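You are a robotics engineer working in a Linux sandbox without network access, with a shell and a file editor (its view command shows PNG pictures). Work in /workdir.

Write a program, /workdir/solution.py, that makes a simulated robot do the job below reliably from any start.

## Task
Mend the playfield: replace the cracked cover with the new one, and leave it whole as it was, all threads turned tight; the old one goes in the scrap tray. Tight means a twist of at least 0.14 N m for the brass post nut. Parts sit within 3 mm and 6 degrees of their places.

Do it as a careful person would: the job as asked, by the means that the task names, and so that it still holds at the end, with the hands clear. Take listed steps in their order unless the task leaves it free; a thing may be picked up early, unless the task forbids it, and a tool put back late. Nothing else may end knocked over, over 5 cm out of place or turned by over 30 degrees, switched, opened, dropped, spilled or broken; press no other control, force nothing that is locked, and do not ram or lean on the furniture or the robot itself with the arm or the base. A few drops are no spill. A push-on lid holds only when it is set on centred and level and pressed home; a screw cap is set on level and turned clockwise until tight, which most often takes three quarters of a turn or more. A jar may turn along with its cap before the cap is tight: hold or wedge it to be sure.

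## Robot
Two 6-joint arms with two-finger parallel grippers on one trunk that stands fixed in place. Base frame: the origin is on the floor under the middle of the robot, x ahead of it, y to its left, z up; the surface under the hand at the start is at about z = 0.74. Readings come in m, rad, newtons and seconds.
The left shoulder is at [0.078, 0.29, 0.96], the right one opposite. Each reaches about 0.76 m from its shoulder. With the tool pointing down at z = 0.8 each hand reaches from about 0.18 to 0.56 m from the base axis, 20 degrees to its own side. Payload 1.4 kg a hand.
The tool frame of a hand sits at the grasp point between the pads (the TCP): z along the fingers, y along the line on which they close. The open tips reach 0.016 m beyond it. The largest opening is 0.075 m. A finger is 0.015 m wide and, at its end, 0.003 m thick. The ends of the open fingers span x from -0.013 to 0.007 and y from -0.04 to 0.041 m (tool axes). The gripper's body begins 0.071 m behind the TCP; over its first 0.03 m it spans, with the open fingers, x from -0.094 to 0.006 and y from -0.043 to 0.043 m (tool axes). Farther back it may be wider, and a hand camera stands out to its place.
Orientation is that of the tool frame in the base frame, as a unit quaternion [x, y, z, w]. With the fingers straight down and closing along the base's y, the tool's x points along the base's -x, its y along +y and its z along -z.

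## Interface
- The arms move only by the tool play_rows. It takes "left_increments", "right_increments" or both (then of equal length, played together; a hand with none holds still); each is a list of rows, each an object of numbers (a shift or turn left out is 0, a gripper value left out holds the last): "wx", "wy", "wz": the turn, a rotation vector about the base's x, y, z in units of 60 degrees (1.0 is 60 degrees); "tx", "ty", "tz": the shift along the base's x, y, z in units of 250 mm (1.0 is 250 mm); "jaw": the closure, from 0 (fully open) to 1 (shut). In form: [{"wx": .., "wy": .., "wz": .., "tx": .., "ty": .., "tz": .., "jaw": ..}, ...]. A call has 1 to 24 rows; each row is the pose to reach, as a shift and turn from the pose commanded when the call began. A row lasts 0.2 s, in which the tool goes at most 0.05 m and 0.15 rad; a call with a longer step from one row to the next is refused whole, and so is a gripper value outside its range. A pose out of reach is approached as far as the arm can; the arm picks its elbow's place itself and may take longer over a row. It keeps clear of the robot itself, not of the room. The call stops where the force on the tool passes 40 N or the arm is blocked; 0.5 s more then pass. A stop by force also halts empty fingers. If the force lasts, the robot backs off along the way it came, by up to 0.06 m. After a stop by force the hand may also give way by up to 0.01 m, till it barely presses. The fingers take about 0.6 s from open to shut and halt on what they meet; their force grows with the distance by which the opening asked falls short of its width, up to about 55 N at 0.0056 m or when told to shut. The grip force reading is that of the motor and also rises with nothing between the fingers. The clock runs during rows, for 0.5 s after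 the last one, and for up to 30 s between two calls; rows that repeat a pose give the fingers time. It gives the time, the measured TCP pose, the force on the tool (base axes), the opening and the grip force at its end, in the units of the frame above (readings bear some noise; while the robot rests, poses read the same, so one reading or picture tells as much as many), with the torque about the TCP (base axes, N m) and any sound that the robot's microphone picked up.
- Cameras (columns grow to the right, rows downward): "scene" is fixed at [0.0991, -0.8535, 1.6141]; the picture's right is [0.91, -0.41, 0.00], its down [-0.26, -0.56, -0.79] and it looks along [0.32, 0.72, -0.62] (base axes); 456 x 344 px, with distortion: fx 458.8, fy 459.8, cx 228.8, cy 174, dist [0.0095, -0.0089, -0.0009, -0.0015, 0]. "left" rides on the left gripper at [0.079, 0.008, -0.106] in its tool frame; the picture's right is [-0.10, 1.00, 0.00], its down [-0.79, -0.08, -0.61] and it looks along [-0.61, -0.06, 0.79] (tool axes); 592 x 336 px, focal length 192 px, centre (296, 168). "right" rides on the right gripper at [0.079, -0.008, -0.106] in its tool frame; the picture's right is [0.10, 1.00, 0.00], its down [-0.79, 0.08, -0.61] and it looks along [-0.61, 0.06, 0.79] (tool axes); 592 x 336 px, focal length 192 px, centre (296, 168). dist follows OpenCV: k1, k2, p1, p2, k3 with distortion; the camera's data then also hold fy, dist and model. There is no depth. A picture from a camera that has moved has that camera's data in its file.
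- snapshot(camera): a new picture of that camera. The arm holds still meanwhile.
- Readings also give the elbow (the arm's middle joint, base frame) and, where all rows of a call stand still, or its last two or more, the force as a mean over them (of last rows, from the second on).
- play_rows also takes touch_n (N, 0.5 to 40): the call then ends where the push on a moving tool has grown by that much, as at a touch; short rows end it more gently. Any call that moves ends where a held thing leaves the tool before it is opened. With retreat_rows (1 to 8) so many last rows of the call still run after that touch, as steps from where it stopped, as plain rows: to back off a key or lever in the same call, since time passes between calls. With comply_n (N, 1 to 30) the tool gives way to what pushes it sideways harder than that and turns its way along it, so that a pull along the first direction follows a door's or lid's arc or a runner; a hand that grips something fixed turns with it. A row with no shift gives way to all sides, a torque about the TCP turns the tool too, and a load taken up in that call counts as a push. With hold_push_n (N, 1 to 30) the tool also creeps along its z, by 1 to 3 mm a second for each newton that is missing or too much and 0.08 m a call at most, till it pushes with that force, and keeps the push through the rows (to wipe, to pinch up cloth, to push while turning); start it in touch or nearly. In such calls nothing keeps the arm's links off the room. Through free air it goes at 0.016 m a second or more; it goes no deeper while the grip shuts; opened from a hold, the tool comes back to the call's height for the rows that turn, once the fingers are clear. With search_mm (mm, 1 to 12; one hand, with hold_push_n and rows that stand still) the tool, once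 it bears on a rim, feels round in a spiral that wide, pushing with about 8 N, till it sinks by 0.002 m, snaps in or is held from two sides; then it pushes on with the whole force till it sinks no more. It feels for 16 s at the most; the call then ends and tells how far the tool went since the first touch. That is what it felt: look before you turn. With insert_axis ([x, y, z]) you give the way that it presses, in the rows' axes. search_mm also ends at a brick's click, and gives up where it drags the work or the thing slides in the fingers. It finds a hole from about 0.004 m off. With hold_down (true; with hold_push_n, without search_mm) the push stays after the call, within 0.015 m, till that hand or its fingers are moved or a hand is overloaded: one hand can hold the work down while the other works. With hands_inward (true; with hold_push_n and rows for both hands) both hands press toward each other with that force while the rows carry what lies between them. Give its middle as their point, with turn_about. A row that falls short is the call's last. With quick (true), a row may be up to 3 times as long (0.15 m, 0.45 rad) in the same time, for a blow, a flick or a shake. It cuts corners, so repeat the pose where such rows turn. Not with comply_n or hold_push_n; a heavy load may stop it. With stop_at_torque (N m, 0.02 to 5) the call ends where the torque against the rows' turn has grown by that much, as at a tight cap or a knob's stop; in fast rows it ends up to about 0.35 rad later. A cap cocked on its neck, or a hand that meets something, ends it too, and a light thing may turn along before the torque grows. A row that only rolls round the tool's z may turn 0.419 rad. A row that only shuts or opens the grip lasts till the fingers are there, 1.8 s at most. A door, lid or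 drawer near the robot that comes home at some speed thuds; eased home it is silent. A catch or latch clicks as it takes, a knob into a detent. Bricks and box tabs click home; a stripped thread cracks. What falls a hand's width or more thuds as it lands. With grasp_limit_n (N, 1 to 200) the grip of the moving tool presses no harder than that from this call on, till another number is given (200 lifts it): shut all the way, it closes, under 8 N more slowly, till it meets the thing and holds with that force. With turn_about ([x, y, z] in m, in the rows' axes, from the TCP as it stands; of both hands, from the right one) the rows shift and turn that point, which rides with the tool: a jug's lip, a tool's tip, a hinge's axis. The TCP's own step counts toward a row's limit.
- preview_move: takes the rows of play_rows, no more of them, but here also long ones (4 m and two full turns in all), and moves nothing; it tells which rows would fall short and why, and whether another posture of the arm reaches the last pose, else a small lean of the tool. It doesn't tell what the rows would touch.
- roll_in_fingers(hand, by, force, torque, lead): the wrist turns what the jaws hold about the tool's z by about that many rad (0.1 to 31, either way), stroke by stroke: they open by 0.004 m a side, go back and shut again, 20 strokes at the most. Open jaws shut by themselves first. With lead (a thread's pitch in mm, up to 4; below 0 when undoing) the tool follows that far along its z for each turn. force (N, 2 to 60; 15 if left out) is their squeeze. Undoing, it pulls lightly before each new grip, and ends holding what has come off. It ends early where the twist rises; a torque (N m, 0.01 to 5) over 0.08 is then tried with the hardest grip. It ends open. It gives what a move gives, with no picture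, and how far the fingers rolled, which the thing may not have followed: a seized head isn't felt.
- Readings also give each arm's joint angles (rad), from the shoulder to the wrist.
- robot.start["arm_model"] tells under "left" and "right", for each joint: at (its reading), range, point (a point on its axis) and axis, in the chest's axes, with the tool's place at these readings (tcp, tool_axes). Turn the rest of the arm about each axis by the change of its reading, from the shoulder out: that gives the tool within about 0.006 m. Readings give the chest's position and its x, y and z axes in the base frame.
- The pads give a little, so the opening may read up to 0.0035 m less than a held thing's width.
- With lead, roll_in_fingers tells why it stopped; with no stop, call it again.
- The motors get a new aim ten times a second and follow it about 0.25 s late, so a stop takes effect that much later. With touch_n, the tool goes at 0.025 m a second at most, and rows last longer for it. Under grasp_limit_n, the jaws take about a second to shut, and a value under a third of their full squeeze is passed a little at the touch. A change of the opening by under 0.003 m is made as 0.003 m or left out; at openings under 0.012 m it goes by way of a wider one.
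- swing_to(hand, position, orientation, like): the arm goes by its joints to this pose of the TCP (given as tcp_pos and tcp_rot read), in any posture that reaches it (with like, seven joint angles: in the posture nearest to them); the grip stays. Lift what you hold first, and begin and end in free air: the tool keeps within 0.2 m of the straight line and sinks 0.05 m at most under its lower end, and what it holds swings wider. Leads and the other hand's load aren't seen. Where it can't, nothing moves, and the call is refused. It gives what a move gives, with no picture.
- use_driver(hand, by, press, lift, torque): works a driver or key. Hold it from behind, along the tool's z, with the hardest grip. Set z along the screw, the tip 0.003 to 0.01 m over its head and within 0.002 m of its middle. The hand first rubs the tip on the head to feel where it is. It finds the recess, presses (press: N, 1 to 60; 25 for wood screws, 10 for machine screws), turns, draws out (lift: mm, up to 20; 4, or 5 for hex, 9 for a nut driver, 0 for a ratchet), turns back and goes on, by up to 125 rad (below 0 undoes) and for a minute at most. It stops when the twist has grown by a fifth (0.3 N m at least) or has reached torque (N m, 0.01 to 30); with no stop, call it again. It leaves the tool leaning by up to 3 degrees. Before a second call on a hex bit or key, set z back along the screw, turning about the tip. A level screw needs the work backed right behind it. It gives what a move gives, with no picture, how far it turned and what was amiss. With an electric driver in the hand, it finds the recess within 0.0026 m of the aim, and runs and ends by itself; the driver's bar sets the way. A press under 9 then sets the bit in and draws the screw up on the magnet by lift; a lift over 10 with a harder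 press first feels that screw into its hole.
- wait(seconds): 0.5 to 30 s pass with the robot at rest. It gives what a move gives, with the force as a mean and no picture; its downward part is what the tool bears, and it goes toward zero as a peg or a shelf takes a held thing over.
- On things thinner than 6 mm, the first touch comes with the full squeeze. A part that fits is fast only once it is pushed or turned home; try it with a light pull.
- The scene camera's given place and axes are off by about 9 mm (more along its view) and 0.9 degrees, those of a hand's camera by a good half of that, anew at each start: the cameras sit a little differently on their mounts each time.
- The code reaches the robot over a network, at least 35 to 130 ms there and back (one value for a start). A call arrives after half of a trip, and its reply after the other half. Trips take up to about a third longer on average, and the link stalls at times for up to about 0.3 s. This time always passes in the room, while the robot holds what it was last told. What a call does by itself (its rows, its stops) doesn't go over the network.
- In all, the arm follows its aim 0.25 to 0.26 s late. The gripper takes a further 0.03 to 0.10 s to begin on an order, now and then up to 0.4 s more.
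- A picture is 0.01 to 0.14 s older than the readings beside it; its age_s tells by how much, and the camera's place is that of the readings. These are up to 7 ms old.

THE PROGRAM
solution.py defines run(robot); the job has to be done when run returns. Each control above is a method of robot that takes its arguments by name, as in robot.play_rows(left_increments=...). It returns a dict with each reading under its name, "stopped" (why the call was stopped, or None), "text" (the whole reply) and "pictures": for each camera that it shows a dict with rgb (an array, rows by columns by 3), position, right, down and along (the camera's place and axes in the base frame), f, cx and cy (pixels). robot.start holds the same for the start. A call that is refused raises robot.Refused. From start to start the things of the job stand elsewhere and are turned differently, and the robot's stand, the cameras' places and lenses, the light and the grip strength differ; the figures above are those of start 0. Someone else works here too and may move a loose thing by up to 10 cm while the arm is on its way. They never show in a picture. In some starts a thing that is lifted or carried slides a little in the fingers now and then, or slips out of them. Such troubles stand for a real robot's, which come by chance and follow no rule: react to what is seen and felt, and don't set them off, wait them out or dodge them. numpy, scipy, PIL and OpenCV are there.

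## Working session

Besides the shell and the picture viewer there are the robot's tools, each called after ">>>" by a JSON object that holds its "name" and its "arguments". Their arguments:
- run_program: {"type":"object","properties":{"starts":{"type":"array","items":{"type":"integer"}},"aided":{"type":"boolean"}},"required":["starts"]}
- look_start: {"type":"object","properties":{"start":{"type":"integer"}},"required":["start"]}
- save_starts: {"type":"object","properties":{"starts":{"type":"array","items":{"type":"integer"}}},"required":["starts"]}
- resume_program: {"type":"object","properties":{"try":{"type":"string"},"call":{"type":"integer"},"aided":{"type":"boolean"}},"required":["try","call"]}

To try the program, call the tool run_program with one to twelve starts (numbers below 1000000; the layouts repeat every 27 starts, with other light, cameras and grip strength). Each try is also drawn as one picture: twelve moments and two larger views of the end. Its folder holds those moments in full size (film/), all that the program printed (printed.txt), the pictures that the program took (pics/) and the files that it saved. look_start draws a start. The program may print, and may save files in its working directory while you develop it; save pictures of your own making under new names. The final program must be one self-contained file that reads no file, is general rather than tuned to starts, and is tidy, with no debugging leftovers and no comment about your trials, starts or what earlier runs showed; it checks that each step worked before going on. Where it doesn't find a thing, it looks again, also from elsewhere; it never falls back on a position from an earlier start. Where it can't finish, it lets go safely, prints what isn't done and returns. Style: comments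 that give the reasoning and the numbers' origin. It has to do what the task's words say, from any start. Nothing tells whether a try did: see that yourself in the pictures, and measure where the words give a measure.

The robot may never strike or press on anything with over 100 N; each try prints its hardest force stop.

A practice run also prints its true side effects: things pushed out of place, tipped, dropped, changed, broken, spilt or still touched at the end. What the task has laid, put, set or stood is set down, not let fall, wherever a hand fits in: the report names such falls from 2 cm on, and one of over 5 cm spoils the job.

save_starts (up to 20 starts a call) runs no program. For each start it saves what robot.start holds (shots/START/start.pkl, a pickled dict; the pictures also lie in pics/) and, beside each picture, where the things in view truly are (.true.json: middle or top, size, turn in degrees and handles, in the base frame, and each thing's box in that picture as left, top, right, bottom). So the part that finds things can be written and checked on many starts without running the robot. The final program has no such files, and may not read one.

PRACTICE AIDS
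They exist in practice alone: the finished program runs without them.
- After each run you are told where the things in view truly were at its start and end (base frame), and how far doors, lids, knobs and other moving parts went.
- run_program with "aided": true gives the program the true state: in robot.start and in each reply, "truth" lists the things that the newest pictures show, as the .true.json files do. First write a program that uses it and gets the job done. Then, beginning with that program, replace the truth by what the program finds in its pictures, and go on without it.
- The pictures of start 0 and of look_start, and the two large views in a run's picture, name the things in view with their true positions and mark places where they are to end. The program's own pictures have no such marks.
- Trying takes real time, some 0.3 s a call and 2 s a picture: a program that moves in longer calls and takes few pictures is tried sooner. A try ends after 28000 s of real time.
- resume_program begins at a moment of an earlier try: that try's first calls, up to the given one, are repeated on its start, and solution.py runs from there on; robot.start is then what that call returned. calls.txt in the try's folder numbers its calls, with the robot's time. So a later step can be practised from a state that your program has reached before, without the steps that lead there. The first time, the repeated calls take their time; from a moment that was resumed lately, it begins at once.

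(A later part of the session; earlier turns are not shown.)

```bash
cd /workdir && cat src/c_vision.py
```

```text
# ---------------------------------------------------------------- finding things in pictures

class View:
    """A picture with its camera; pose is the best estimate of the camera's frame in the room."""

    def __init__(self, picture):
        self.rgb = picture["rgb"].astype(np.float32)
        self.focal = np.array([picture["f"], picture.get("fy", picture["f"])])
        self.centre = np.array([picture["cx"], picture["cy"]]) - 0.5
        axes = np.array([picture["right"], picture["down"], picture["along"]]).T
        self.pose = frame(Rotation.from_matrix(axes).as_matrix(), picture["position"])
        self.hidden = np.zeros(self.rgb.shape[:2], np.uint8)
        self.fix = None  # the fit of the playfield, if it gave the pose

    def pixel(self, points):
        """Pixels of points in the camera's frame (the scene lens bends them by under a pixel)."""
        return points[..., :2] / np.maximum(points[..., 2:], 1e-3) * self.focal + self.centre

    def project(self, points):
        return self.pixel(apply(inv(self.pose), points))

    def on_level(self, pixel, z):
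        """Where the pixel's ray meets this height."""
        ray = self.pose[:3, :3] @ np.r_[(pixel - self.centre) / self.focal, 1]
        return self.pose[:3, 3] + ray * (z - self.pose[2, 3]) / min(ray[2], -1e-3)

    def colours(self, pixels):
        pixels = pixels.astype(np.float32)
        return cv2.remap(self.rgb, pixels[..., 0], pixels[..., 1], cv2.INTER_LINEAR, borderMode=cv2.BORDER_REPLICATE)

    def silhouettes(self, T, solids):
        """Mask of these convex parts, whose frame is T in the camera's."""
        mask = np.zeros_like(self.hidden)
        for solid in solids:
            corners = apply(T, solid)
            corners = corners[corners[:, 2] > 5 * MM]
            if len(corners) > 2:
                hull = cv2.convexHull(np.clip(self.pixel(corners), -3000, 3000).round().astype(np.int32))
                cv2.fillConvexPoly(mask, hull, 1)
        return mask

    def without(self, T, solids):
        """A copy that ignores these solids, whose frame is T in the room, and 3 pixels round them."""
        view = copy.copy(self)
        view.hidden = self.hidden | cv2.dilate(self.silhouettes(inv(self.pose) @ T, solids), np.ones((7, 7), np.uint8))
        return view

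    def shows(self, pixels, hidden=None):
        hidden = self.hidden if hidden is None else hidden
        size = np.array(hidden.shape[::-1])
        u, v = np.moveaxis(np.clip(pixels, 0, size - 1).round().astype(int), -1, 0)
        return np.all((pixels > 3) & (pixels < size - 4), axis=-1) & (hidden[v, u] == 0)

    def plan(self, plane, half, cell):
        """The picture laid on a square in the x and y of the frame plane: (points, colours, seen)."""
        g = np.arange(-half, half + cell / 2, cell)
        points = apply(plane, np.stack([*np.meshgrid(g, g), np.zeros((len(g), len(g)))], axis=-1))
        local = apply(inv(self.pose), points)
        pixels = self.pixel(local)
        return points, self.colours(pixels), self.shows(pixels) & (local[..., 2] > 0.02)


def edge_profiles(view, T, outline, reach):
    """Looks for each visible edge point within reach pixels across its expected place.

    Gives the points' indices, pixels and normals, and for each half pixel along the
    normal a refined offset and how well a colour step there matches the expected one.
    """
    local = apply(T, outline.points)
    pixels = view.pixel(local)
    facing = (unit(inv(T)[:3, 3] - outline.points) * outline.normals).sum(1)
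    usable = view.shows(pixels, view.hidden | view.silhouettes(T, outline.solids)) & (local[:, 2] > 0.02)
    usable &= ~((outline.face < 0) & (facing > 0) | (outline.face > 0) & (facing < 0.2))
    index = np.flatnonzero(usable)
    if len(index) < 4:
        return None
    pixels, points = pixels[index], outline.points[index]
    tangents = unit(view.pixel(apply(T, points + 1e-4 * outline.tangents[index])) - pixels)
    normals = tangents[:, ::-1] * [1, -1]
    outward = view.pixel(apply(T, points + 1e-4 * outline.normals[index])) - pixels
    normals *= np.sign((normals * outward).sum(1))[:, None]
    offsets = np.arange(-2 * reach - 4, 2 * reach + 5) / 2
    line = pixels[:, None] + offsets[:, None] * normals[:, None]
    side = 0.8 * tangents[:, None]
    profile = (2 * view.colours(line) + view.colours(line + side) + view.colours(line - side)) / 4
    inside, outside = (profile[:, :-8] + profile[:, 1:-7]) / 2, (profile[:, 8:] + profile[:, 7:-1]) / 2
    step, wanted = tone(outside) - tone(inside), outline.steps[index][:, None]
    likeness = (unit(step) * unit(wanted)).sum(2)
    strength = np.linalg.norm(step, axis=2) / np.linalg.norm(wanted, axis=2)
    match = np.clip((likeness - 0.6) / 0.3, 0, 1) * np.clip(2 * strength, 0, 1)  # glare may halve a step
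    slope, direction = profile[:, 2:] - profile[:, :-2], unit(outside - inside)
    before, here, after = ((part * direction).sum(2) for part in (slope[:, 2:-4], slope[:, 3:-3], slope[:, 4:-2]))
    steepest = (here >= before) & (here > after) & (here > 3)
    vertex = np.clip(0.5 * (before - after) / np.minimum(before - 2 * here + after, -1e-3), -0.5, 0.5)
    return index, pixels, normals, offsets[4:-4] + vertex / 2, match * steepest


class Fit:
    """An outline's pose in the camera's frame, with the count and share of edge points that agree."""

    def __init__(self, pose, count, share, covariance):
        self.pose, self.count, self.share, self.covariance = pose, count, share, covariance


def fit_outline(view, guess, outline, reaches, spread=(0.01, 0.05), pivot=(0, 0, 0)):
    """Robust fit of an outline's pose to the picture, in ever narrower search bands.

    spread is how far (m, rad, about the pivot in the camera's frame) the guess may be off;
    it only settles what the picture leaves open. Gives a Fit or None.
    """
    T, fit, to_pivot = guess.copy(), None, frame(None, -np.asarray(pivot, float))
    prior = np.diag(1 / np.repeat(spread, 3) ** 2)
    for stage, reach in enumerate(reaches):
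        found = edge_profiles(view, T, outline, reach)
        if found is None:
            return None
        index, pixels, normals, offsets, score = found
        rows, expected = np.arange(len(index)), np.zeros(len(index))
        if stage == 0:  # the edges first vote for a common shift, so that none latches on to a neighbour
            g = np.arange(-reach, reach + 1)
            shifts = np.stack(np.meshgrid(g, g), axis=-1).reshape(-1, 2)
            votes = cv2.blur(cv2.dilate(score.astype(np.float32), np.ones((1, 5), np.uint8)), (3, 1))
            columns = np.clip(np.round((shifts @ normals.T + reach) * 2).astype(int), 0, votes.shape[1] - 1)
            expected = normals @ shifts[votes[rows, columns].sum(1).argmax()]
        best = (score * np.exp(-0.5 * ((offsets - expected[:, None]) / (0.6 * reach)) ** 2)).argmax(1)
        good = score[rows, best] > 0.25
        if good.sum() < 8:
            return None
        normals, trust = normals[good], score[rows, best][good]
        targets = pixels[good] + offsets[rows, best][good, None] * normals
        for round_ in range(6):
            local = apply(T, outline.points[index[good]])
            residual = ((targets - view.pixel(local)) * normals).sum(1)
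            across = normals * view.focal / local[:, 2:]
            gradient = np.c_[across, -(across * local[:, :2]).sum(1) / local[:, 2]]
            J = np.c_[gradient, np.cross(local - pivot, gradient)]
            stray = (residual - expected[good] * (round_ == 0)) / max(1.0, reach * (0.7 if round_ < 3 else 0.4))
            weight = trust * np.clip(1 - stray ** 2, 0, 1) ** 2 / 0.5 ** 2  # an edge is good to half a pixel
            back = to_pivot @ guess @ inv(to_pivot @ T)
            information = J.T @ (J * weight[:, None]) + prior
            d = np.linalg.solve(information, J.T @ (weight * residual) + prior @ np.r_[back[:3, 3], rotvec(back[:3, :3])])
            T = inv(to_pivot) @ frame(rot(d[3:]), d[:3]) @ to_pivot @ T
        count = int((np.abs(residual) < 0.7).sum())
        fit = Fit(T, count, count / len(index), np.linalg.inv(information))
    return fit


def sweep_outline(view, outline, plane, half, cell, turns=72, keep=4):
    """Poses, best first, at which an outline matches the picture in a square of this plane."""
    points, colours, seen = view.plan(plane, half, cell)
    smooth = cv2.GaussianBlur(tone(colours), (0, 0), 1.3)
    slopes = np.stack(np.gradient(smooth, axis=(1, 0)))
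    slopes *= cv2.erode(seen.astype(np.uint8), np.ones((3, 3), np.uint8))[..., None]
    slopes /= np.sqrt((slopes ** 2).sum((0, 3), keepdims=True)) + 0.08  # strong edges count no more than clear ones
    radius = int(np.linalg.norm(outline.points, axis=1).max() / cell) + 2
    slopes = [cv2.copyMakeBorder(s.astype(np.float32), *[radius] * 4, cv2.BORDER_CONSTANT) for s in slopes]
    use = outline.face <= 0
    best, best_yaw = np.full(seen.shape, -np.inf), np.zeros(seen.shape)
    for yaw in np.arange(turns) * 2 * np.pi / turns:
        R = rot([0, 0, yaw])
        u, v = (outline.points[use] @ R.T / cell + radius).round().astype(int).T[:2]
        score = 0
        for slope, part in zip(slopes, (outline.normals[use] @ R.T).T):
            kernel = np.zeros((2 * radius + 1, 2 * radius + 1, 3), np.float32)
            np.add.at(kernel, (v, u), part[:, None] * unit(outline.steps[use]))
            score = score + cv2.matchTemplate(slope, kernel, cv2.TM_CCORR)
        best_yaw[score > best] = yaw
        best = np.maximum(best, score)
    poses = []
    for _ in range(keep):
        peak = np.unravel_index(best.argmax(), best.shape)
        poses.append(frame(plane[:3, :3] @ rot(best_yaw[peak] * UP), points[peak]))
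        best[np.linalg.norm(points - points[peak], axis=-1) < 0.015] = -np.inf
    return poses


def refit(view, outline, guess, spread=(4 * MM, 0.06), least=30):
    """Pose in the room of a printed thing that lies close to the guess, or None."""
    local = inv(view.pose) @ guess
    fits = (fit_outline(view, local, outline, (reach, 4, 2, 2), spread, local[:3, 3]) for reach in (8, 16))
    return next((view.pose @ fit.pose for fit in fits if fit and fit.count >= least and fit.share > 0.45), None)


def locate(view, outline, plane, half, cell, least):
    """(count of edge points that agree, pose) for each place where a flat printed thing shows near this plane.

    The leaflet shows the same things, but smaller and on a slope: a match counts only if
    its own perspective puts it within 3 cm and 0.3 rad of the plane.
    """
    for pose in sweep_outline(view, outline, plane, half, cell):
        guess = inv(view.pose) @ pose
        fit = fit_outline(view, guess, outline, (8, 6, 4, 2, 2), (0.01, 0.1), guess[:3, 3])
        if fit and fit.count >= least and fit.share > 0.5:
            off = inv(plane) @ view.pose @ fit.pose
            if abs(off[2, 3]) < 0.03 and tilt_of(off) < 0.3:
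                yield fit.count, plane @ off


def looks_new(view, cover):
    """The two covers have one shape and print, but only the new one's border is blue."""
    pixels = view.project(apply(cover, NEW_COVER.points + 2 * MM * NEW_COVER.normals))
    return np.percentile(tone(view.colours(pixels[None, view.shows(pixels)]))[..., 2], 25) < -0.12


def warmth(colours):
    """Hue (0 is red, 1 yellow) and saturation, for warm colours."""
    r, g, b = np.moveaxis(colours, -1, 0)
    return (g - b) / np.maximum(r - b, 1), (r - b) / (r + 4)


def warm_mask(view, hues, least):
    """The pixels with a hue in this band and at least this saturation."""
    hue, saturation = warmth(cv2.GaussianBlur(view.rgb, (0, 0), 0.6))
    return np.uint8((saturation > least) & (hue > hues[0]) & (hue < hues[1]) & (view.hidden == 0))


def blobs(mask, least):
    """Middle pixels of a mask's patches of at least this area, the largest first."""
    _, _, stats, middles = cv2.connectedComponentsWithStats(mask)
    return [middles[1 + k] for k in np.argsort(-stats[1:, 4]) if stats[1 + k, 4] >= least]


def fit_solid(view, mask, solid, guess, freedoms):
    """Fits a convex solid's silhouette to a mask; the pose may change by the rows of freedoms.

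    Gives (score, pose), with a score up to 1: how much of the silhouette the mask fills, less
    how much of a ring round it. A solid that is mostly hidden scores 0.
    """
    corners = view.project(apply(guess, solid))
    size = np.ptp(corners, axis=0).max()
    if not 4 < size < 600:
        return 0.0, guess
    stride, low, high = max(1, int(size / 30)), corners.min(0) - 0.4 * size, corners.max(0) + 0.4 * size
    grid = np.mgrid[int(low[0]):int(high[0]):stride, int(low[1]):int(high[1]):stride].reshape(2, -1).T
    shown = view.shows(grid)
    if shown.sum() < 30:
        return 0.0, guess
    seen = mask[grid[shown, 1], grid[shown, 0]]

    def distance(values, pixels):  # the last value swells the silhouette, as blur does
        hull = cv2.convexHull(view.project(apply(moved(guess, values[:-1] @ freedoms), solid)).astype(np.float32))[:, 0]
        normals = unit((np.roll(hull, -1, axis=0) - hull)[:, ::-1] * [1, -1])
        return ((pixels @ normals.T - (hull * normals).sum(1)).max(1) - values[-1]) / stride

    def residuals(values, softness):
        filled = 0.5 - 0.5 * np.tanh(distance(values - 1, grid[shown]) / softness)
        return np.r_[filled - seen, 0.3 * (values[:-1] - 1), 2 * (values[-1] - 1)]

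    values = np.ones(len(freedoms) + 1)  # counted from 1, since the solver's trial steps are relative
    for softness in (3.0, 1.2):
        values = least_squares(residuals, values, diff_step=0.01, max_nfev=15, ftol=2e-3, args=[softness]).x
    pose, d = moved(guess, (values[:-1] - 1) @ freedoms), distance(np.r_[values[:-1] - 1, 0], grid)
    inside, ring = d[shown] < -1, (d[shown] > 1) & (d[shown] < 4)
    if inside.sum() < max(4, 0.35 * (d < -1).sum()) or ring.sum() < 10:
        return 0.0, guess
    return seen[inside].mean() - seen[ring].mean(), pose


def find_tray(view, *guesses):
    """The scrap tray's frame (middle of its floor, y along its length), or None."""
    orange = warm_mask(view, (0.08, 0.54), 0.66)
    patches = cv2.findContours(orange, cv2.RETR_EXTERNAL, cv2.CHAIN_APPROX_SIMPLE)[0]
    if not patches:
        return None
    hull = cv2.convexHull(max(patches, key=cv2.contourArea))
    mask = cv2.fillConvexPoly(np.zeros(orange.shape), hull, 1)  # its white label and what lies in it count as tray
    middle = view.on_level((hull.min((0, 1)) + hull.max((0, 1))) / 2, TRAY_FLOOR)
    guesses += tuple(level(middle, yaw) for yaw in np.arange(4) * np.pi / 4)
    freedoms = np.diag([0.02, 0.02, 0, 0, 0, 0.3])[[0, 1, 5]]
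    score, pose = best_match(fit_solid(view, mask, TRAY, guess, freedoms) for guess in guesses)
    return pose if score > 0.88 else None


def resting_nuts(foot):
    """The poses in which a nut can rest with its head over the point foot, the upright one first.

    It stands on either face, leans on the rims of its collar and head, or lies on its side.
    """
    ways = [(0, 0), (np.pi, 0), *itertools.product((np.pi / 4, np.pi / 2), np.arange(24) * np.pi / 12)]
    turns = [frame(rot([0, 0, yaw]) @ rot([0, tilt, 0])) for tilt, yaw in ways]
    return [moved(T, foot - np.r_[apply(T, HEAD)[:2], apply(T, NUT)[:, 2].min()]) for T in turns]


def match_nut(view, poses, reach):
    """For each pose of a nut, (score, pose shifted sideways by up to reach to where it fits best).

    A score adds up evidence, in square mm: brass within the silhouette and none round it, an
    edge along it, an even brightness on the flat faces (the knurled rim is streaked) and a bore
    that stands out. In full view a nut gets 280 to 700, and shade or print of its colour under 200.
    """
    cell, half = 0.7 * MM, 22
    centre, margin = apply(poses[0], HEAD), round(reach / cell)
    middle, zoom = view.project(centre), apply(inv(view.pose), centre)[2] / view.focal[0] / cell
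    grid = np.mgrid[-half - margin:half + margin + 1, -half - margin:half + margin + 1].T
    seen, colours = view.shows(middle + grid / zoom), view.colours(middle + grid / zoom)
    hue, saturation = warmth(colours)
    # Brass mirrors what is round it, so it only has to be richer than that; glare and red tell nothing.
    mute = (colours[..., 0] > 240) | (hue <= 0.2) & (saturation > 0.6)
    saturation *= (hue > 0.2) & (hue < 1.1)
    least = np.clip(np.percentile(saturation[np.linalg.norm(grid, axis=-1) > half], 85) + 0.2, 0.3, 0.62)
    brass = np.clip((saturation - least) / 0.1, mute - 1.0, 1)
    brass = cv2.morphologyEx(brass, cv2.MORPH_CLOSE, cv2.getStructuringElement(cv2.MORPH_ELLIPSE, (5, 5)))
    bright = np.log(colours.mean(-1) + 10)
    slope = np.sqrt(np.square(np.gradient(tone(colours), axis=(0, 1))).sum((0, 3)))
    edge = slope / (slope + 0.08) - 0.4

    def total(image, where):
        return cv2.matchTemplate((image * seen).astype(np.float32), where.astype(np.float32), cv2.TM_CCORR)

    matches = []
    for pose in poses:
        labels = np.zeros((2 * half + 1, 2 * half + 1), np.uint8)
        for part, label in nut_parts(apply(inv(pose), view.pose[:3, 3])[2] / MM):
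            corners = (view.project(apply(pose, part)) - middle) * zoom + half
            cv2.fillConvexPoly(labels, cv2.convexHull((corners * 8).round().astype(np.int32)), label, shift=3)
        core, body, halo = (cv2.blur(np.float32(labels > 0), (k, k)) > least for k, least in ((3, 0.99), (3, 0.01), (9, 0.01)))
        face, hole = cv2.erode(np.uint8(labels == FACE), np.ones((3, 3))), labels == HOLE
        # The ring has 1 / 2.6 of the silhouette's area, so an even patch of brass colour gains nothing.
        score = total(brass, labels > 0) - 2.6 * total(np.maximum(brass, 0), halo > body) + 2 * total(edge, body > core)
        if face.sum() > 10:
            area, hole_area = total(1, face) + 1e-3, total(1, hole) + 1e-3
            mean = total(bright, face) / area
            spread = np.sqrt(np.maximum(total(bright ** 2, face) / area - mean ** 2, 0) + 0.08 ** 2)
            score += 0.7 * area * np.log(0.35 / spread)
            score += hole_area * np.clip(4 * np.abs(mean - total(bright, hole) / hole_area), 0, 3)
        shift = np.array(np.unravel_index(score.argmax(), score.shape))[::-1] - margin
        head = apply(pose, HEAD)
        found = view.on_level(view.project(head) + shift / zoom, head[2])
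        matches.append((score.max() * (cell / MM) ** 2, moved(pose, found - head)))
    return matches


def best_match(matches):
    return max(matches, key=lambda match: match[0], default=(0, None))


def judge(views, feet):
    """(score, pose) for each way in which a nut may rest near each of these points, as several views agree on it."""
    for foot in feet:
        for matches in zip(*(match_nut(view, resting_nuts(foot), 0.01) for view in views)):
            scores, nuts = zip(*matches)
            nut = np.median(nuts, axis=0)
            strays = np.linalg.norm((nuts - nut)[:, :3, 3], axis=1) / MM  # 2 mm is what the cameras may be off
            yield np.mean(scores - 15 * np.maximum(strays - 2, 0)), nut


def find_bore(view, top, reach, glare=False):
    """The middle of an upright nut's top face within reach of top, at that height, or None.

    It shows as a black dot 5 mm wide, with brighter brass on every side of it. Glare can
    bleach the brass; that may be allowed for where no hole of the white cover is in reach.
    """
    cell, radius = 0.5 * MM, 16
    points, colours, seen = view.plan(frame(None, top), reach + radius * cell, cell)
    bright = np.log(colours[..., 0] + 4)
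    y, x = np.mgrid[-radius:radius + 1, -radius:radius + 1] * cell
    r, sector = np.hypot(x, y), np.floor(np.arctan2(y, x) / (np.pi / 3)) % 6

    def mean(image, where):
        return cv2.matchTemplate(image.astype(np.float32), (where / where.sum()).astype(np.float32), cv2.TM_CCORR)

    ring = (r > 4 * MM) & (r < 7.5 * MM)
    dot = mean(bright, r < 2.2 * MM)
    contrast = np.min([mean(bright, ring & (sector == k)) for k in range(6)], axis=0) - dot
    brass = mean(warmth(colours)[1], ring) > 0.6
    contrast *= brass | glare & (mean(colours[..., 0], ring) > 215)
    contrast[mean(seen, r < 2.2 * MM) < 0.3] = 0
    peak = np.unravel_index(contrast.argmax(), contrast.shape)
    if contrast[peak] < 0.2:
        return None
    middles = points[radius:-radius, radius:-radius]
    weights = np.clip(dot[peak] + 0.4 * contrast[peak] - dot, 0, None) * (np.linalg.norm(middles - middles[peak], axis=-1) < 3 * MM)
    return (middles * weights[..., None]).sum((0, 1)) / weights.sum()
```

```bash
cd /workdir && cat src/d_hand.py src/e_wrench.py
```

```text
# ---------------------------------------------------------------- the hands

def trunk_gap(T):
    """How far the gripper's body stays from x = 0.155 m, about where preview_move sees the trunk in its way."""
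    return apply(T, BODY)[:, 0].min() - 0.155


class ArmErrors:
    """Learns where a tool truly is for a read pose, from pictures of the playfield.

    Most of the error is an offset in each joint and a sag that grows with the lever of the
    hand's weight. A shift and a turn take up how far the playfield's assumed place is off,
    and a smooth local term (a Gaussian process) whatever is left.
    """

    SPREAD = np.r_[np.radians([1.5, 1.5, 1.5, 3, 3, 3]), np.radians([3, 3, 3]), 0.02, 0.02, 0.004, np.radians(2)]
    LOCAL = np.repeat([1.0 * MM, np.radians(0.35)], 3)
    PLAY = np.radians(0.12)  # play in each gear, which changes from one move to the next

    def __init__(self, linkage):
        self.linkage = linkage
        self.values = np.zeros(len(self.SPREAD))
        self.reads, self.trues, self.noises = [], [], []
        self.weights = np.zeros((0, 6))

    def _model(self, read):
        """The true pose by the joint model, and its slope in the model's values."""
        _, axes, points = self.linkage.posture(read)
        J = self.linkage.jacobian(read)
        levers = J[2, 1:4]
        turns = self.values[:6] + np.r_[0, self.values[6:9] * levers, 0, 0]
        middle = np.array([0.45, 0.1, 0.0])
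        T = read
        for axis, point, turn in [*zip(axes[::-1], points[::-1], turns[::-1]), (UP, middle, self.values[12])]:
            R = rot(axis * turn)
            T = frame(R, point - R @ point) @ T
        slope = np.c_[J, J[:, 1:4] * levers, np.eye(6, 3), np.r_[np.cross(UP, read[:3, 3] - middle), UP]]
        return moved(T, self.values[9:12]), slope

    def _nearness(self, read):
        """Poses count as alike within about 8 cm and 0.5 rad."""
        reads = np.array(self.reads).reshape(-1, 4, 4)
        shift = ((reads[:, :3, 3] - read[:3, 3]) ** 2).sum(1) / 0.08 ** 2
        turn = ((reads[:, :3, :3] - read[:3, :3]) ** 2).sum((1, 2)) / 2 / 0.5 ** 2
        return np.exp(-0.5 * (shift + turn))

    def learn(self, read, true, covariance):
        alike = np.flatnonzero(self._nearness(read) > 0.98)
        if len(alike) >= 3 or len(self.reads) >= 70:  # keeps the sums small and the samples spread
            drop = alike[0] if len(alike) else 0
            del self.reads[drop], self.trues[drop], self.noises[drop]
        J = self.linkage.jacobian(read)
        self.reads.append(read)
        self.trues.append(true)
        self.noises.append(covariance + self.PLAY ** 2 * J @ J.T + np.diag((0.2 * self.LOCAL) ** 2))
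        C = np.kron(np.array([self._nearness(r) for r in self.reads]), np.diag(self.LOCAL ** 2))
        for k, noise in enumerate(self.noises):
            C[6 * k:6 * k + 6, 6 * k:6 * k + 6] += noise
        for _ in range(2):
            poses, slopes = zip(*map(self._model, self.reads))
            B = np.vstack(slopes)
            error = np.concatenate([gap(a, b) for a, b in zip(self.trues, poses)]) + B @ self.values
            solved = np.linalg.solve(C + (B * self.SPREAD ** 2) @ B.T, error)
            self.values = self.SPREAD ** 2 * (B.T @ solved)
        self.weights = solved.reshape(-1, 6) * self.LOCAL ** 2

    def true(self, read):
        return moved(self._model(read)[0], self._nearness(read) @ self.weights)

    def read(self, true):
        read = true
        for _ in range(3):
            read = moved(read, gap(true, self.true(read)))
        return read


class Hand:
    """One arm with its gripper and camera. Poses handed to it are true poses in the room."""

    def __init__(self, robot, side):
        self.robot, self.side, self.reply = robot, side, robot.start
        self.linkage = Linkage(robot.start, side)
        self.errors = ArmErrors(self.linkage)
        self.aim = self.reading()  # the pose last commanded; rows count from it
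        self.given_mount = inv(self.aim) @ View(robot.start["pictures"][side]).pose
        self.mount = self.given_mount  # the camera's frame in the tool's
        self.field = None  # the playfield's pose, once known
        self.held, self.shape = None, None  # a carried thing's frame in the tool's, and its solid

    # -- readings

    def reading(self):
        return frame(Rotation.from_quat(self.reply[self.side + "_tcp_rot"]).as_matrix(), self.reply[self.side + "_tcp_pos"])

    def pose(self):
        return self.errors.true(self.reading())

    def goal(self):
        """The true pose that the last command asks for."""
        return self.errors.true(self.aim)

    def opening(self):
        return self.reply[self.side + "_width"]

    def force(self):
        return np.array(self.reply[self.side + "_wrist_force"])

    def twist(self):
        return self.reply[self.side + "_torque"][2]

    def room(self, *poses):
        """The least angle that these poses leave to a joint's end; 1 cm to the trunk counts as 0.05 rad."""
        reads = [moved(T, gap(T, self.errors.true(T))) for T in poses]
        return min(self.linkage.room(*reads), 5 * trunk_gap(reads[0]))

    def laden(self, T):
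        """Points on the gripper and on what it carries, with the tool at T."""
        return apply(T, np.vstack([apply(self.held, self.shape), finger_points(self.opening()), BODY]))

    def bottom(self, T):
        return self.laden(T)[:, 2].min()

    def lost_load(self):
        """The thinnest thing to be carried is a nut, 14 mm from face to face."""
        return self.held is not None and (self.opening() < 8 * MM or "left the tool" in str(self.reply["stopped"]))

    # -- moving

    def play(self, aims, openings=None, **options):
        """One row for each read pose in aims. Tells whether they were all within reach."""
        openings = openings if isinstance(openings, list) else [openings] * len(aims)
        for first in range(0, len(aims), 24):
            rows = []
            for aim, opening in zip(aims[first:first + 24], openings[first:]):
                d = gap(aim, self.aim) / np.repeat([0.25, np.pi / 3], 3)
                rows.append(dict(zip(("tx", "ty", "tz", "wx", "wy", "wz"), d.tolist())))
                if opening is not None:
                    rows[-1]["jaw"] = float(np.clip(1 - opening / FULL_OPENING, 0, 1))
            try:
                self.reply = self.robot.play_rows(**{self.side + "_increments": rows}, **options)
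            except self.robot.Refused as refusal:
                raise Failed(f"a move was refused: {refusal}")
            short = "out of reach" in self.reply["text"]
            self.aim = self.reading() if short or self.reply["stopped"] else aim  # as the robot does
            if self.lost_load():
                raise Failed(f"the {self.side} hand lost what it held")
            if short:
                return False
            if self.reply["stopped"] and "touch_n" not in options:
                raise Failed(f"the {self.side} arm stopped: {self.reply['stopped']}")
        return True

    def line(self, start, end, step):
        """Poses after start up to end, within the limits of a row (0.05 m, 0.15 rad).

        The heading goes the way round that the wrist can, which may be the longer one.
        """
        swing = self.linkage.heading(end) - self.linkage.heading(start)
        rest = gap(moved(end, np.r_[0, 0, 0, -swing * UP]), start)
        n = int(max(1, np.ceil(norm(rest[:3]) / step), np.ceil(np.hypot(norm(rest[3:]), swing) / 0.133)))
        return [moved(moved(start, rest * k / n), np.r_[0, 0, 0, swing * k / n * UP]) for k in range(1, n + 1)]

    def move(self, *poses, step=0.03, opening=None, rest=1):
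        aims = [self.aim]
        for pose in poses:
            aims += self.line(aims[-1], self.errors.read(pose), step)
        way = [moved(aim, [max(0, 0.01 - trunk_gap(aim)), 0, 0]) for aim in aims[1:-1]]  # bows round the trunk
        return self.play(way + aims[-1:] * (1 + rest), opening)

    def nudge(self, d, step=0.03, opening=None, rest=0, **options):
        start, d = self.aim, np.asarray(d, float)
        aims = self.line(start, moved(start, d), step)
        self.play(aims + aims[-1:] * rest, opening, **options)
        if "on the row's line" in str(self.reply["stopped"]):  # a touch leaves the command abreast of the tool
            self.aim = moved(start, d * np.clip(gap(self.reading(), start)[:3] @ d[:3] / (d[:3] @ d[:3]), 0, 1))

    def eased(self, T):
        """T, tipped toward or away from the arm as little as leaves its joints some room."""
        side = rot(self.linkage.outward(T[:3, 3]) * UP)[:, 1]
        tipped = (moved(T, np.r_[0, 0, 0, side * angle]) for angle in sorted(np.arange(-6, 7) * 0.1, key=abs))
        return max(tipped, key=lambda pose: min(self.linkage.room(self.errors.read(pose)), 0.08))

    def travel(self, target, height, opening=None, step=0.03):
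        """Goes up to this height at least, over, and down to target."""
        for _ in range(3):  # a stretch out of reach on the way only breaks off the call
            start = self.goal()
            low = norm((target - start)[:2, 3]) < 0.015  # a shift on the spot needs no lift
            ends = [self.eased(raised(T, max(0, height - T[2, 3]))) for T in (start, target) if not low]
            if self.room(start) < 0:  # from a joint's end, the first row has to lead away from it
                ends.insert(0, self.eased(start))
            if self.move(*ends, target, opening=opening, step=step):
                return
        if norm(gap(target, self.pose())[:3]) > 0.02:
            raise Failed(f"a place is out of the {self.side} arm's reach")

    def jaws(self, opening, **options):
        self.play([self.aim], opening, **options)

    def release(self, opening):
        self.held = self.shape = None
        self.jaws(opening)
        self.nudge(0.035 * UP, 0.012)

    def approach(self, find, heights, tolerance):
        """Steers by pictures to the pose find(view), by way of these heights above it.

        Each step is the error that one picture shows, so the arm's sag and the camera's own
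        errors drop out. The gears' play of about 2 mm may call for a few last corrections;
        a joint that breaks free overshoots, so these go only part of the way. After a descent
        the tips may be on the ground, so the corrections then sink by 3 mm (8 N) at most.
        """
        for height in heights:
            view = self.look()
            self.nudge(gap(raised(find(view), height), view.tool), 0.012, rest=1, touch_n=15)
        floor = self.aim[2, 3] - (3 * MM if heights else 0.02)
        for last in (False, False, False, False, True):
            view = self.look(learn=not heights)
            error = gap(find(view), view.tool)
            step = 0.7 * (error if norm(error[3:]) > 0.015 else error[:3])
            step[2] = max(step[2], floor - self.aim[2, 3])
            if norm(error[:2]) < tolerance and abs(step[2]) < 1.4 * MM and norm(error[3:]) < 0.02 or last:
                break
            self.nudge(step, 0.012, rest=1)
        if norm(error[:3]) > tolerance + 4 * MM:
            raise Failed(f"the {self.side} hand does not get to its place")
        return view

    # -- seeing

    def calibrate(self, pictures):
        """Finds the camera's true mount from the open fingers; in the mean of several
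        pictures the background blurs away and the fingers stay."""
        view = View(dict(pictures[0], rgb=np.mean([p["rgb"] for p in pictures], axis=0)))
        fit = fit_outline(view, inv(self.given_mount), finger_outline(self.given_mount[:3, 3]),
                          (22, 8, 4, 2), (5 * MM, np.radians(0.5)))
        if fit is None or fit.count < 50:
            return False
        self.mount = inv(fit.pose)
        return True

    def view(self, picture):
        """A picture of this hand's camera, posed by the readings and the learnt errors."""
        view = View(picture)
        view.read = view.pose @ inv(self.given_mount)
        view.pose = self.errors.true(view.read) @ self.mount
        return view.without(view.pose @ inv(self.mount), gripper_solids(self.opening()))

    def past_load(self, view):
        """The view with the carried thing blanked out."""
        return view if self.held is None else view.without(view.pose @ inv(self.mount) @ self.held, [self.shape])

    def anchor(self, view, learn=True):
        """Sets the camera's pose by the playfield, where enough of it shows."""
        guess, known = inv(view.pose) @ self.field, len(self.errors.reads) >= 3
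        if not self.errors.reads:  # an arm that has learnt nothing may be centimetres off
            _, found = best_match(locate(view, PLAYFIELD, self.field, 0.1, 3 * MM, 60))
            if found is None:
                return
            guess = inv(view.pose) @ found
        fit = fit_outline(self.past_load(view), guess, PLAYFIELD, (10 if known else 20, 5, 3, 2),
                          (3 * MM, np.radians(1)) if known else (0.02, 0.1), inv(self.mount)[:3, 3])
        if fit is None or fit.count < 60 or fit.share < 0.4:
            return
        view.pose, view.fix = self.field @ inv(fit.pose), fit
        if learn:
            R = np.kron(np.eye(2), view.pose[:3, :3])
            self.errors.learn(view.read, view.pose @ inv(self.mount), R @ fit.covariance @ R.T)

    def look(self, learn=True):
        """A new picture. Learn only in free air: a push bends the arm unseen by its readings."""
        view = self.view(self.robot.snapshot(camera=self.side)["pictures"][self.side])
        self.anchor(view, learn)
        view.tool = view.pose @ inv(self.mount)
        return view


# ---------------------------------------------------------------- gripping and turning a nut

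PAD = np.array([0, 0, 10 * MM])  # the spot between the pads that takes things, 5.6 mm short of the tips
CLEAR = COVER_TOP + 0.05  # the TCP's height between places: the tips pass 2 cm over the nuts
LEANS = np.radians(np.arange(10, 46, 5))  # beyond these the camera's case comes down to the table
ALL_LEANS = np.radians([-30, -15, 0, 15, 30, 38, 45])  # leaning back, the gripper's body does so
NUT_OPENING, COVER_OPENING, LET_GO = 0.034, 0.066, 0.059  # a nut is 20 mm wide, a cover 44 to 49 in the grip
TIGHT = 0.14  # N m, from the task


def grip_pose(point, heading, lean):
    return tool_pose(point, heading, lean, PAD)


def tip_depth(lean):
    """How far the fingertips' lowest corner lies below the spot PAD."""
    return 5.6 * MM * np.cos(lean) + 6.5 * MM * abs(np.sin(lean))


def nut_grip(foot, heading, lean):
    """Tool pose for a nut that stands on the point foot: the tips stay 4 mm above that."""
    return grip_pose(foot + (tip_depth(lean) + 4 * MM) * UP, heading, lean)


def loose_grip(nut, heading, lean, short):
    """Tool pose for a nut that rests in any way, with the pads so far short of its middle.

    Unless it is upright, its head reaches the ground, so the tips go 2.5 mm deeper.
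    """
    foot = np.r_[apply(nut, HEAD)[:2], apply(nut, NUT)[:, 2].min() - 2.5 * MM * (tilt_of(nut) > 0.1)]
    return nut_grip(foot - short * rot(heading * UP)[:, 0], heading, lean)


def righting_lean(held):
    """The lean at which a nut that sits so in the fingers is upright."""
    return np.arctan2(-held[0, 2], -held[2, 2])


def tumble_cost(held, lean):
    """How badly a nut that sits so in the fingers is served by setting it down at this lean.

    It falls back on its collar from a tilt of 36 degrees, so 25 are safe, and these cost under 2.
    Beyond that it is the turn still to be made in further moves, each of which takes it at
    a small lean and sets it down at a large one. Held askew or by its faces it cannot be turned.
    """
    left = wrap(righting_lean(held) - lean)
    if abs(held[1, 2]) > 0.4:
        return 40 - abs(held[1, 2])
    return 3 * abs(left) if abs(left) < np.radians(25) else 2 + 4 * (left % (2 * np.pi))


def holds_nut(hand):
    return 0.015 < hand.opening() < 0.023


class Wrench:
    """Strokes of one hand round a stud, between the headings left and right.

    The jaws close along a level line and the hand swings about the stud's own axis, so it
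    may lean as much as its reach needs. A nut's rise is its height above the cover.
    Pads that slip round a nut twist it with about 0.008 N m for each newton of squeeze,
    so the squeeze serves as a torque limit.
    """

    def __init__(self, hand, foot):
        self.hand, self.foot = hand, foot
        out, step = hand.linkage.outward(foot), np.radians(10)
        plans = []
        for lean in LEANS[:6]:
            def fits(heading):
                return hand.room(*(nut_grip(foot + dz * UP, heading, lean) for dz in (0, 0.035))) > 0.1
            ends = [next((k for k in range(11) if not fits(out + sign * k * step)), 11) - 1 for sign in (-1, 1)]
            # A long stroke saves time, but a steep hand judges a nut's place better.
            plans.append((sum(ends) * step - 3 * lean, lean, out - ends[0] * step, out + ends[1] * step))
        _, self.lean, self.right, self.left = max(plans)
        if self.left - self.right < 0.5:
            raise Failed("a stud is out of reach")

    def pose(self, heading, rise):
        """Tool pose for the nut on the stud; one that is carried counts as it sits in the fingers."""
        foot = self.foot + max(rise, 0) * UP
        T = nut_grip(foot, heading, self.lean)
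        return T if self.hand.held is None else moved(T, foot - (T @ self.hand.held)[:3, 3])

    def arc(self, start, end, rise, rise_after):
        """Read poses for quick rows of up to 0.3 rad."""
        n = int(abs(end - start) / 0.3) + 1
        return [self.hand.errors.read(self.pose(*at)) for at in np.linspace((start, rise), (end, rise_after), n + 1)]

    def turn(self, start, end, rise, squeeze):
        """Shuts the jaws on the nut and turns it, following the thread. Gives its new rise."""
        after = rise + PITCH * (end - start) / (2 * np.pi)
        self.hand.play([self.hand.aim] + self.arc(start, end, rise, after)[1:], 0, quick=True, grasp_limit_n=squeeze)
        if not holds_nut(self.hand):
            raise Failed("the fingers lost the nut on its stud")
        return after

    def reset(self, start, end, rise):
        """Lets off any pull, opens the jaws and swings them back round the nut."""
        aims = self.arc(start, end, rise, rise)
        self.hand.held = self.hand.shape = None
        aims = aims[:1] * 3 + self.arc(start, end, rise, rise)[1:]
        self.hand.play(aims + aims[-1:], [None] * 2 + [NUT_OPENING] * (len(aims) - 1), quick=True)

    def comes_up(self):
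        """A light pull. The arm gives 2 N for each mm, so 6 mm make about 12 N on a nut that is fast."""
        start = self.hand.reading()[2, 3]
        for least in (2 * MM, 7 * MM):
            pressed = max(0, self.hand.reading()[2, 3] - self.hand.aim[2, 3])
            self.hand.nudge((pressed + 6 * MM) * UP, 3 * MM, rest=1)
            if self.hand.reading()[2, 3] - start < least:
                return False
        return True

    def look_over(self, start, end):
        """The nut's rise as seen from just above at three headings, or None unless two show it on the stud.

        It is where the line of sight to the bore meets the stud's axis. The looks also teach
        the arm its errors along the stroke.
        """
        rises = []
        for heading in np.linspace(start, end, 3):
            self.hand.travel(self.pose(heading, 0.028), CLEAR, NUT_OPENING)
            view = self.hand.look()
            bore = find_bore(view, self.foot + BORE + THREAD / 2 * UP, 8 * MM)
            if bore is not None:
                ray = bore - view.pose[:3, 3]
                miss = bore + ray * ((self.foot - bore)[:2] @ ray[:2]) / (ray[:2] @ ray[:2]) - self.foot - BORE
                if norm(miss[:2]) < 2.5 * MM:
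                    rises.append(miss[2])
        return float(np.median(rises)) if len(rises) > 1 and np.diff(np.sort(rises)).min() < 3 * MM else None

    def rise_of_held(self):
        return (self.hand.look(learn=False).tool @ self.hand.held)[2, 3] - self.foot[2]

    def straddle(self, heading, rise):
        """Lowers the open fingers round the nut."""
        self.hand.move(self.pose(heading, rise), step=0.012)
        self.hand.approach(lambda view: self.pose(heading, rise), (), 3 * MM)

    def undo(self, rise):
        """Turns the nut off and lifts it; the first two strokes take the hardest grip, to free it."""
        self.straddle(self.right, rise)
        for stroke in itertools.count():
            rise = self.turn(self.right, self.left, rise, 200 if stroke < 2 else 30)
            if self.comes_up():
                self.hand.held, self.hand.shape = inv(self.pose(0, 0)) @ frame(None, self.foot), NUT
                return
            if rise > THREAD + 3 * PITCH:
                raise Failed("a nut does not come off")
            self.reset(self.left, self.right, rise)

    def catches(self):
        """Gives the nut that stands on the stud's tip a first stroke, and tells if it is then fast.

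        The hand aims 3 mm below the thread's start, which presses with about 6 N.
        """
        self.turn(self.left, self.right, THREAD - 3 * MM, 30)
        return not self.comes_up()

    def run_down(self):
        """Turns the nut home with a light grip, which cannot strip it should it be cocked."""
        rise = THREAD - PITCH * (self.left - self.right) / (2 * np.pi)
        while True:
            self.reset(self.right, self.left, rise)
            if rise < -0.05 * PITCH:
                return
            rise = self.turn(self.left, self.right, rise, 18)

    def drag(self):
        """Mean twist against six small clockwise steps; the pads stick and slip, so one says little."""
        twists = []
        for heading in self.left - min((self.left - self.right) / 8, 0.17) * np.arange(1, 8):
            self.hand.move(self.pose(heading, 0), rest=0)
            twists.append(self.hand.twist())
        return np.mean(twists[1:]), heading

    def tighten(self):
        """Turns till the pads slip at well over the twist asked for, the arm's own friction taken off.

        The twist reading is coarse, so a light grip must show 1.4 times that; the hardest is the last resort.
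        """
        self.straddle(self.left, 0)
        idle, heading = self.drag()
        for squeeze, margin in [(38, 1.4), (46, 1.3)] + [(200, 1.1)] * 4:
            self.reset(heading, self.left, 0)
            self.hand.jaws(0, grasp_limit_n=squeeze)
            twist, heading = self.drag()
            if holds_nut(self.hand) and twist - idle > margin * TIGHT:
                self.hand.release(NUT_OPENING)
                return
            self.turn(heading, self.right, 0, squeeze)
            heading = self.right
        raise Failed("a nut does not get tight")
```

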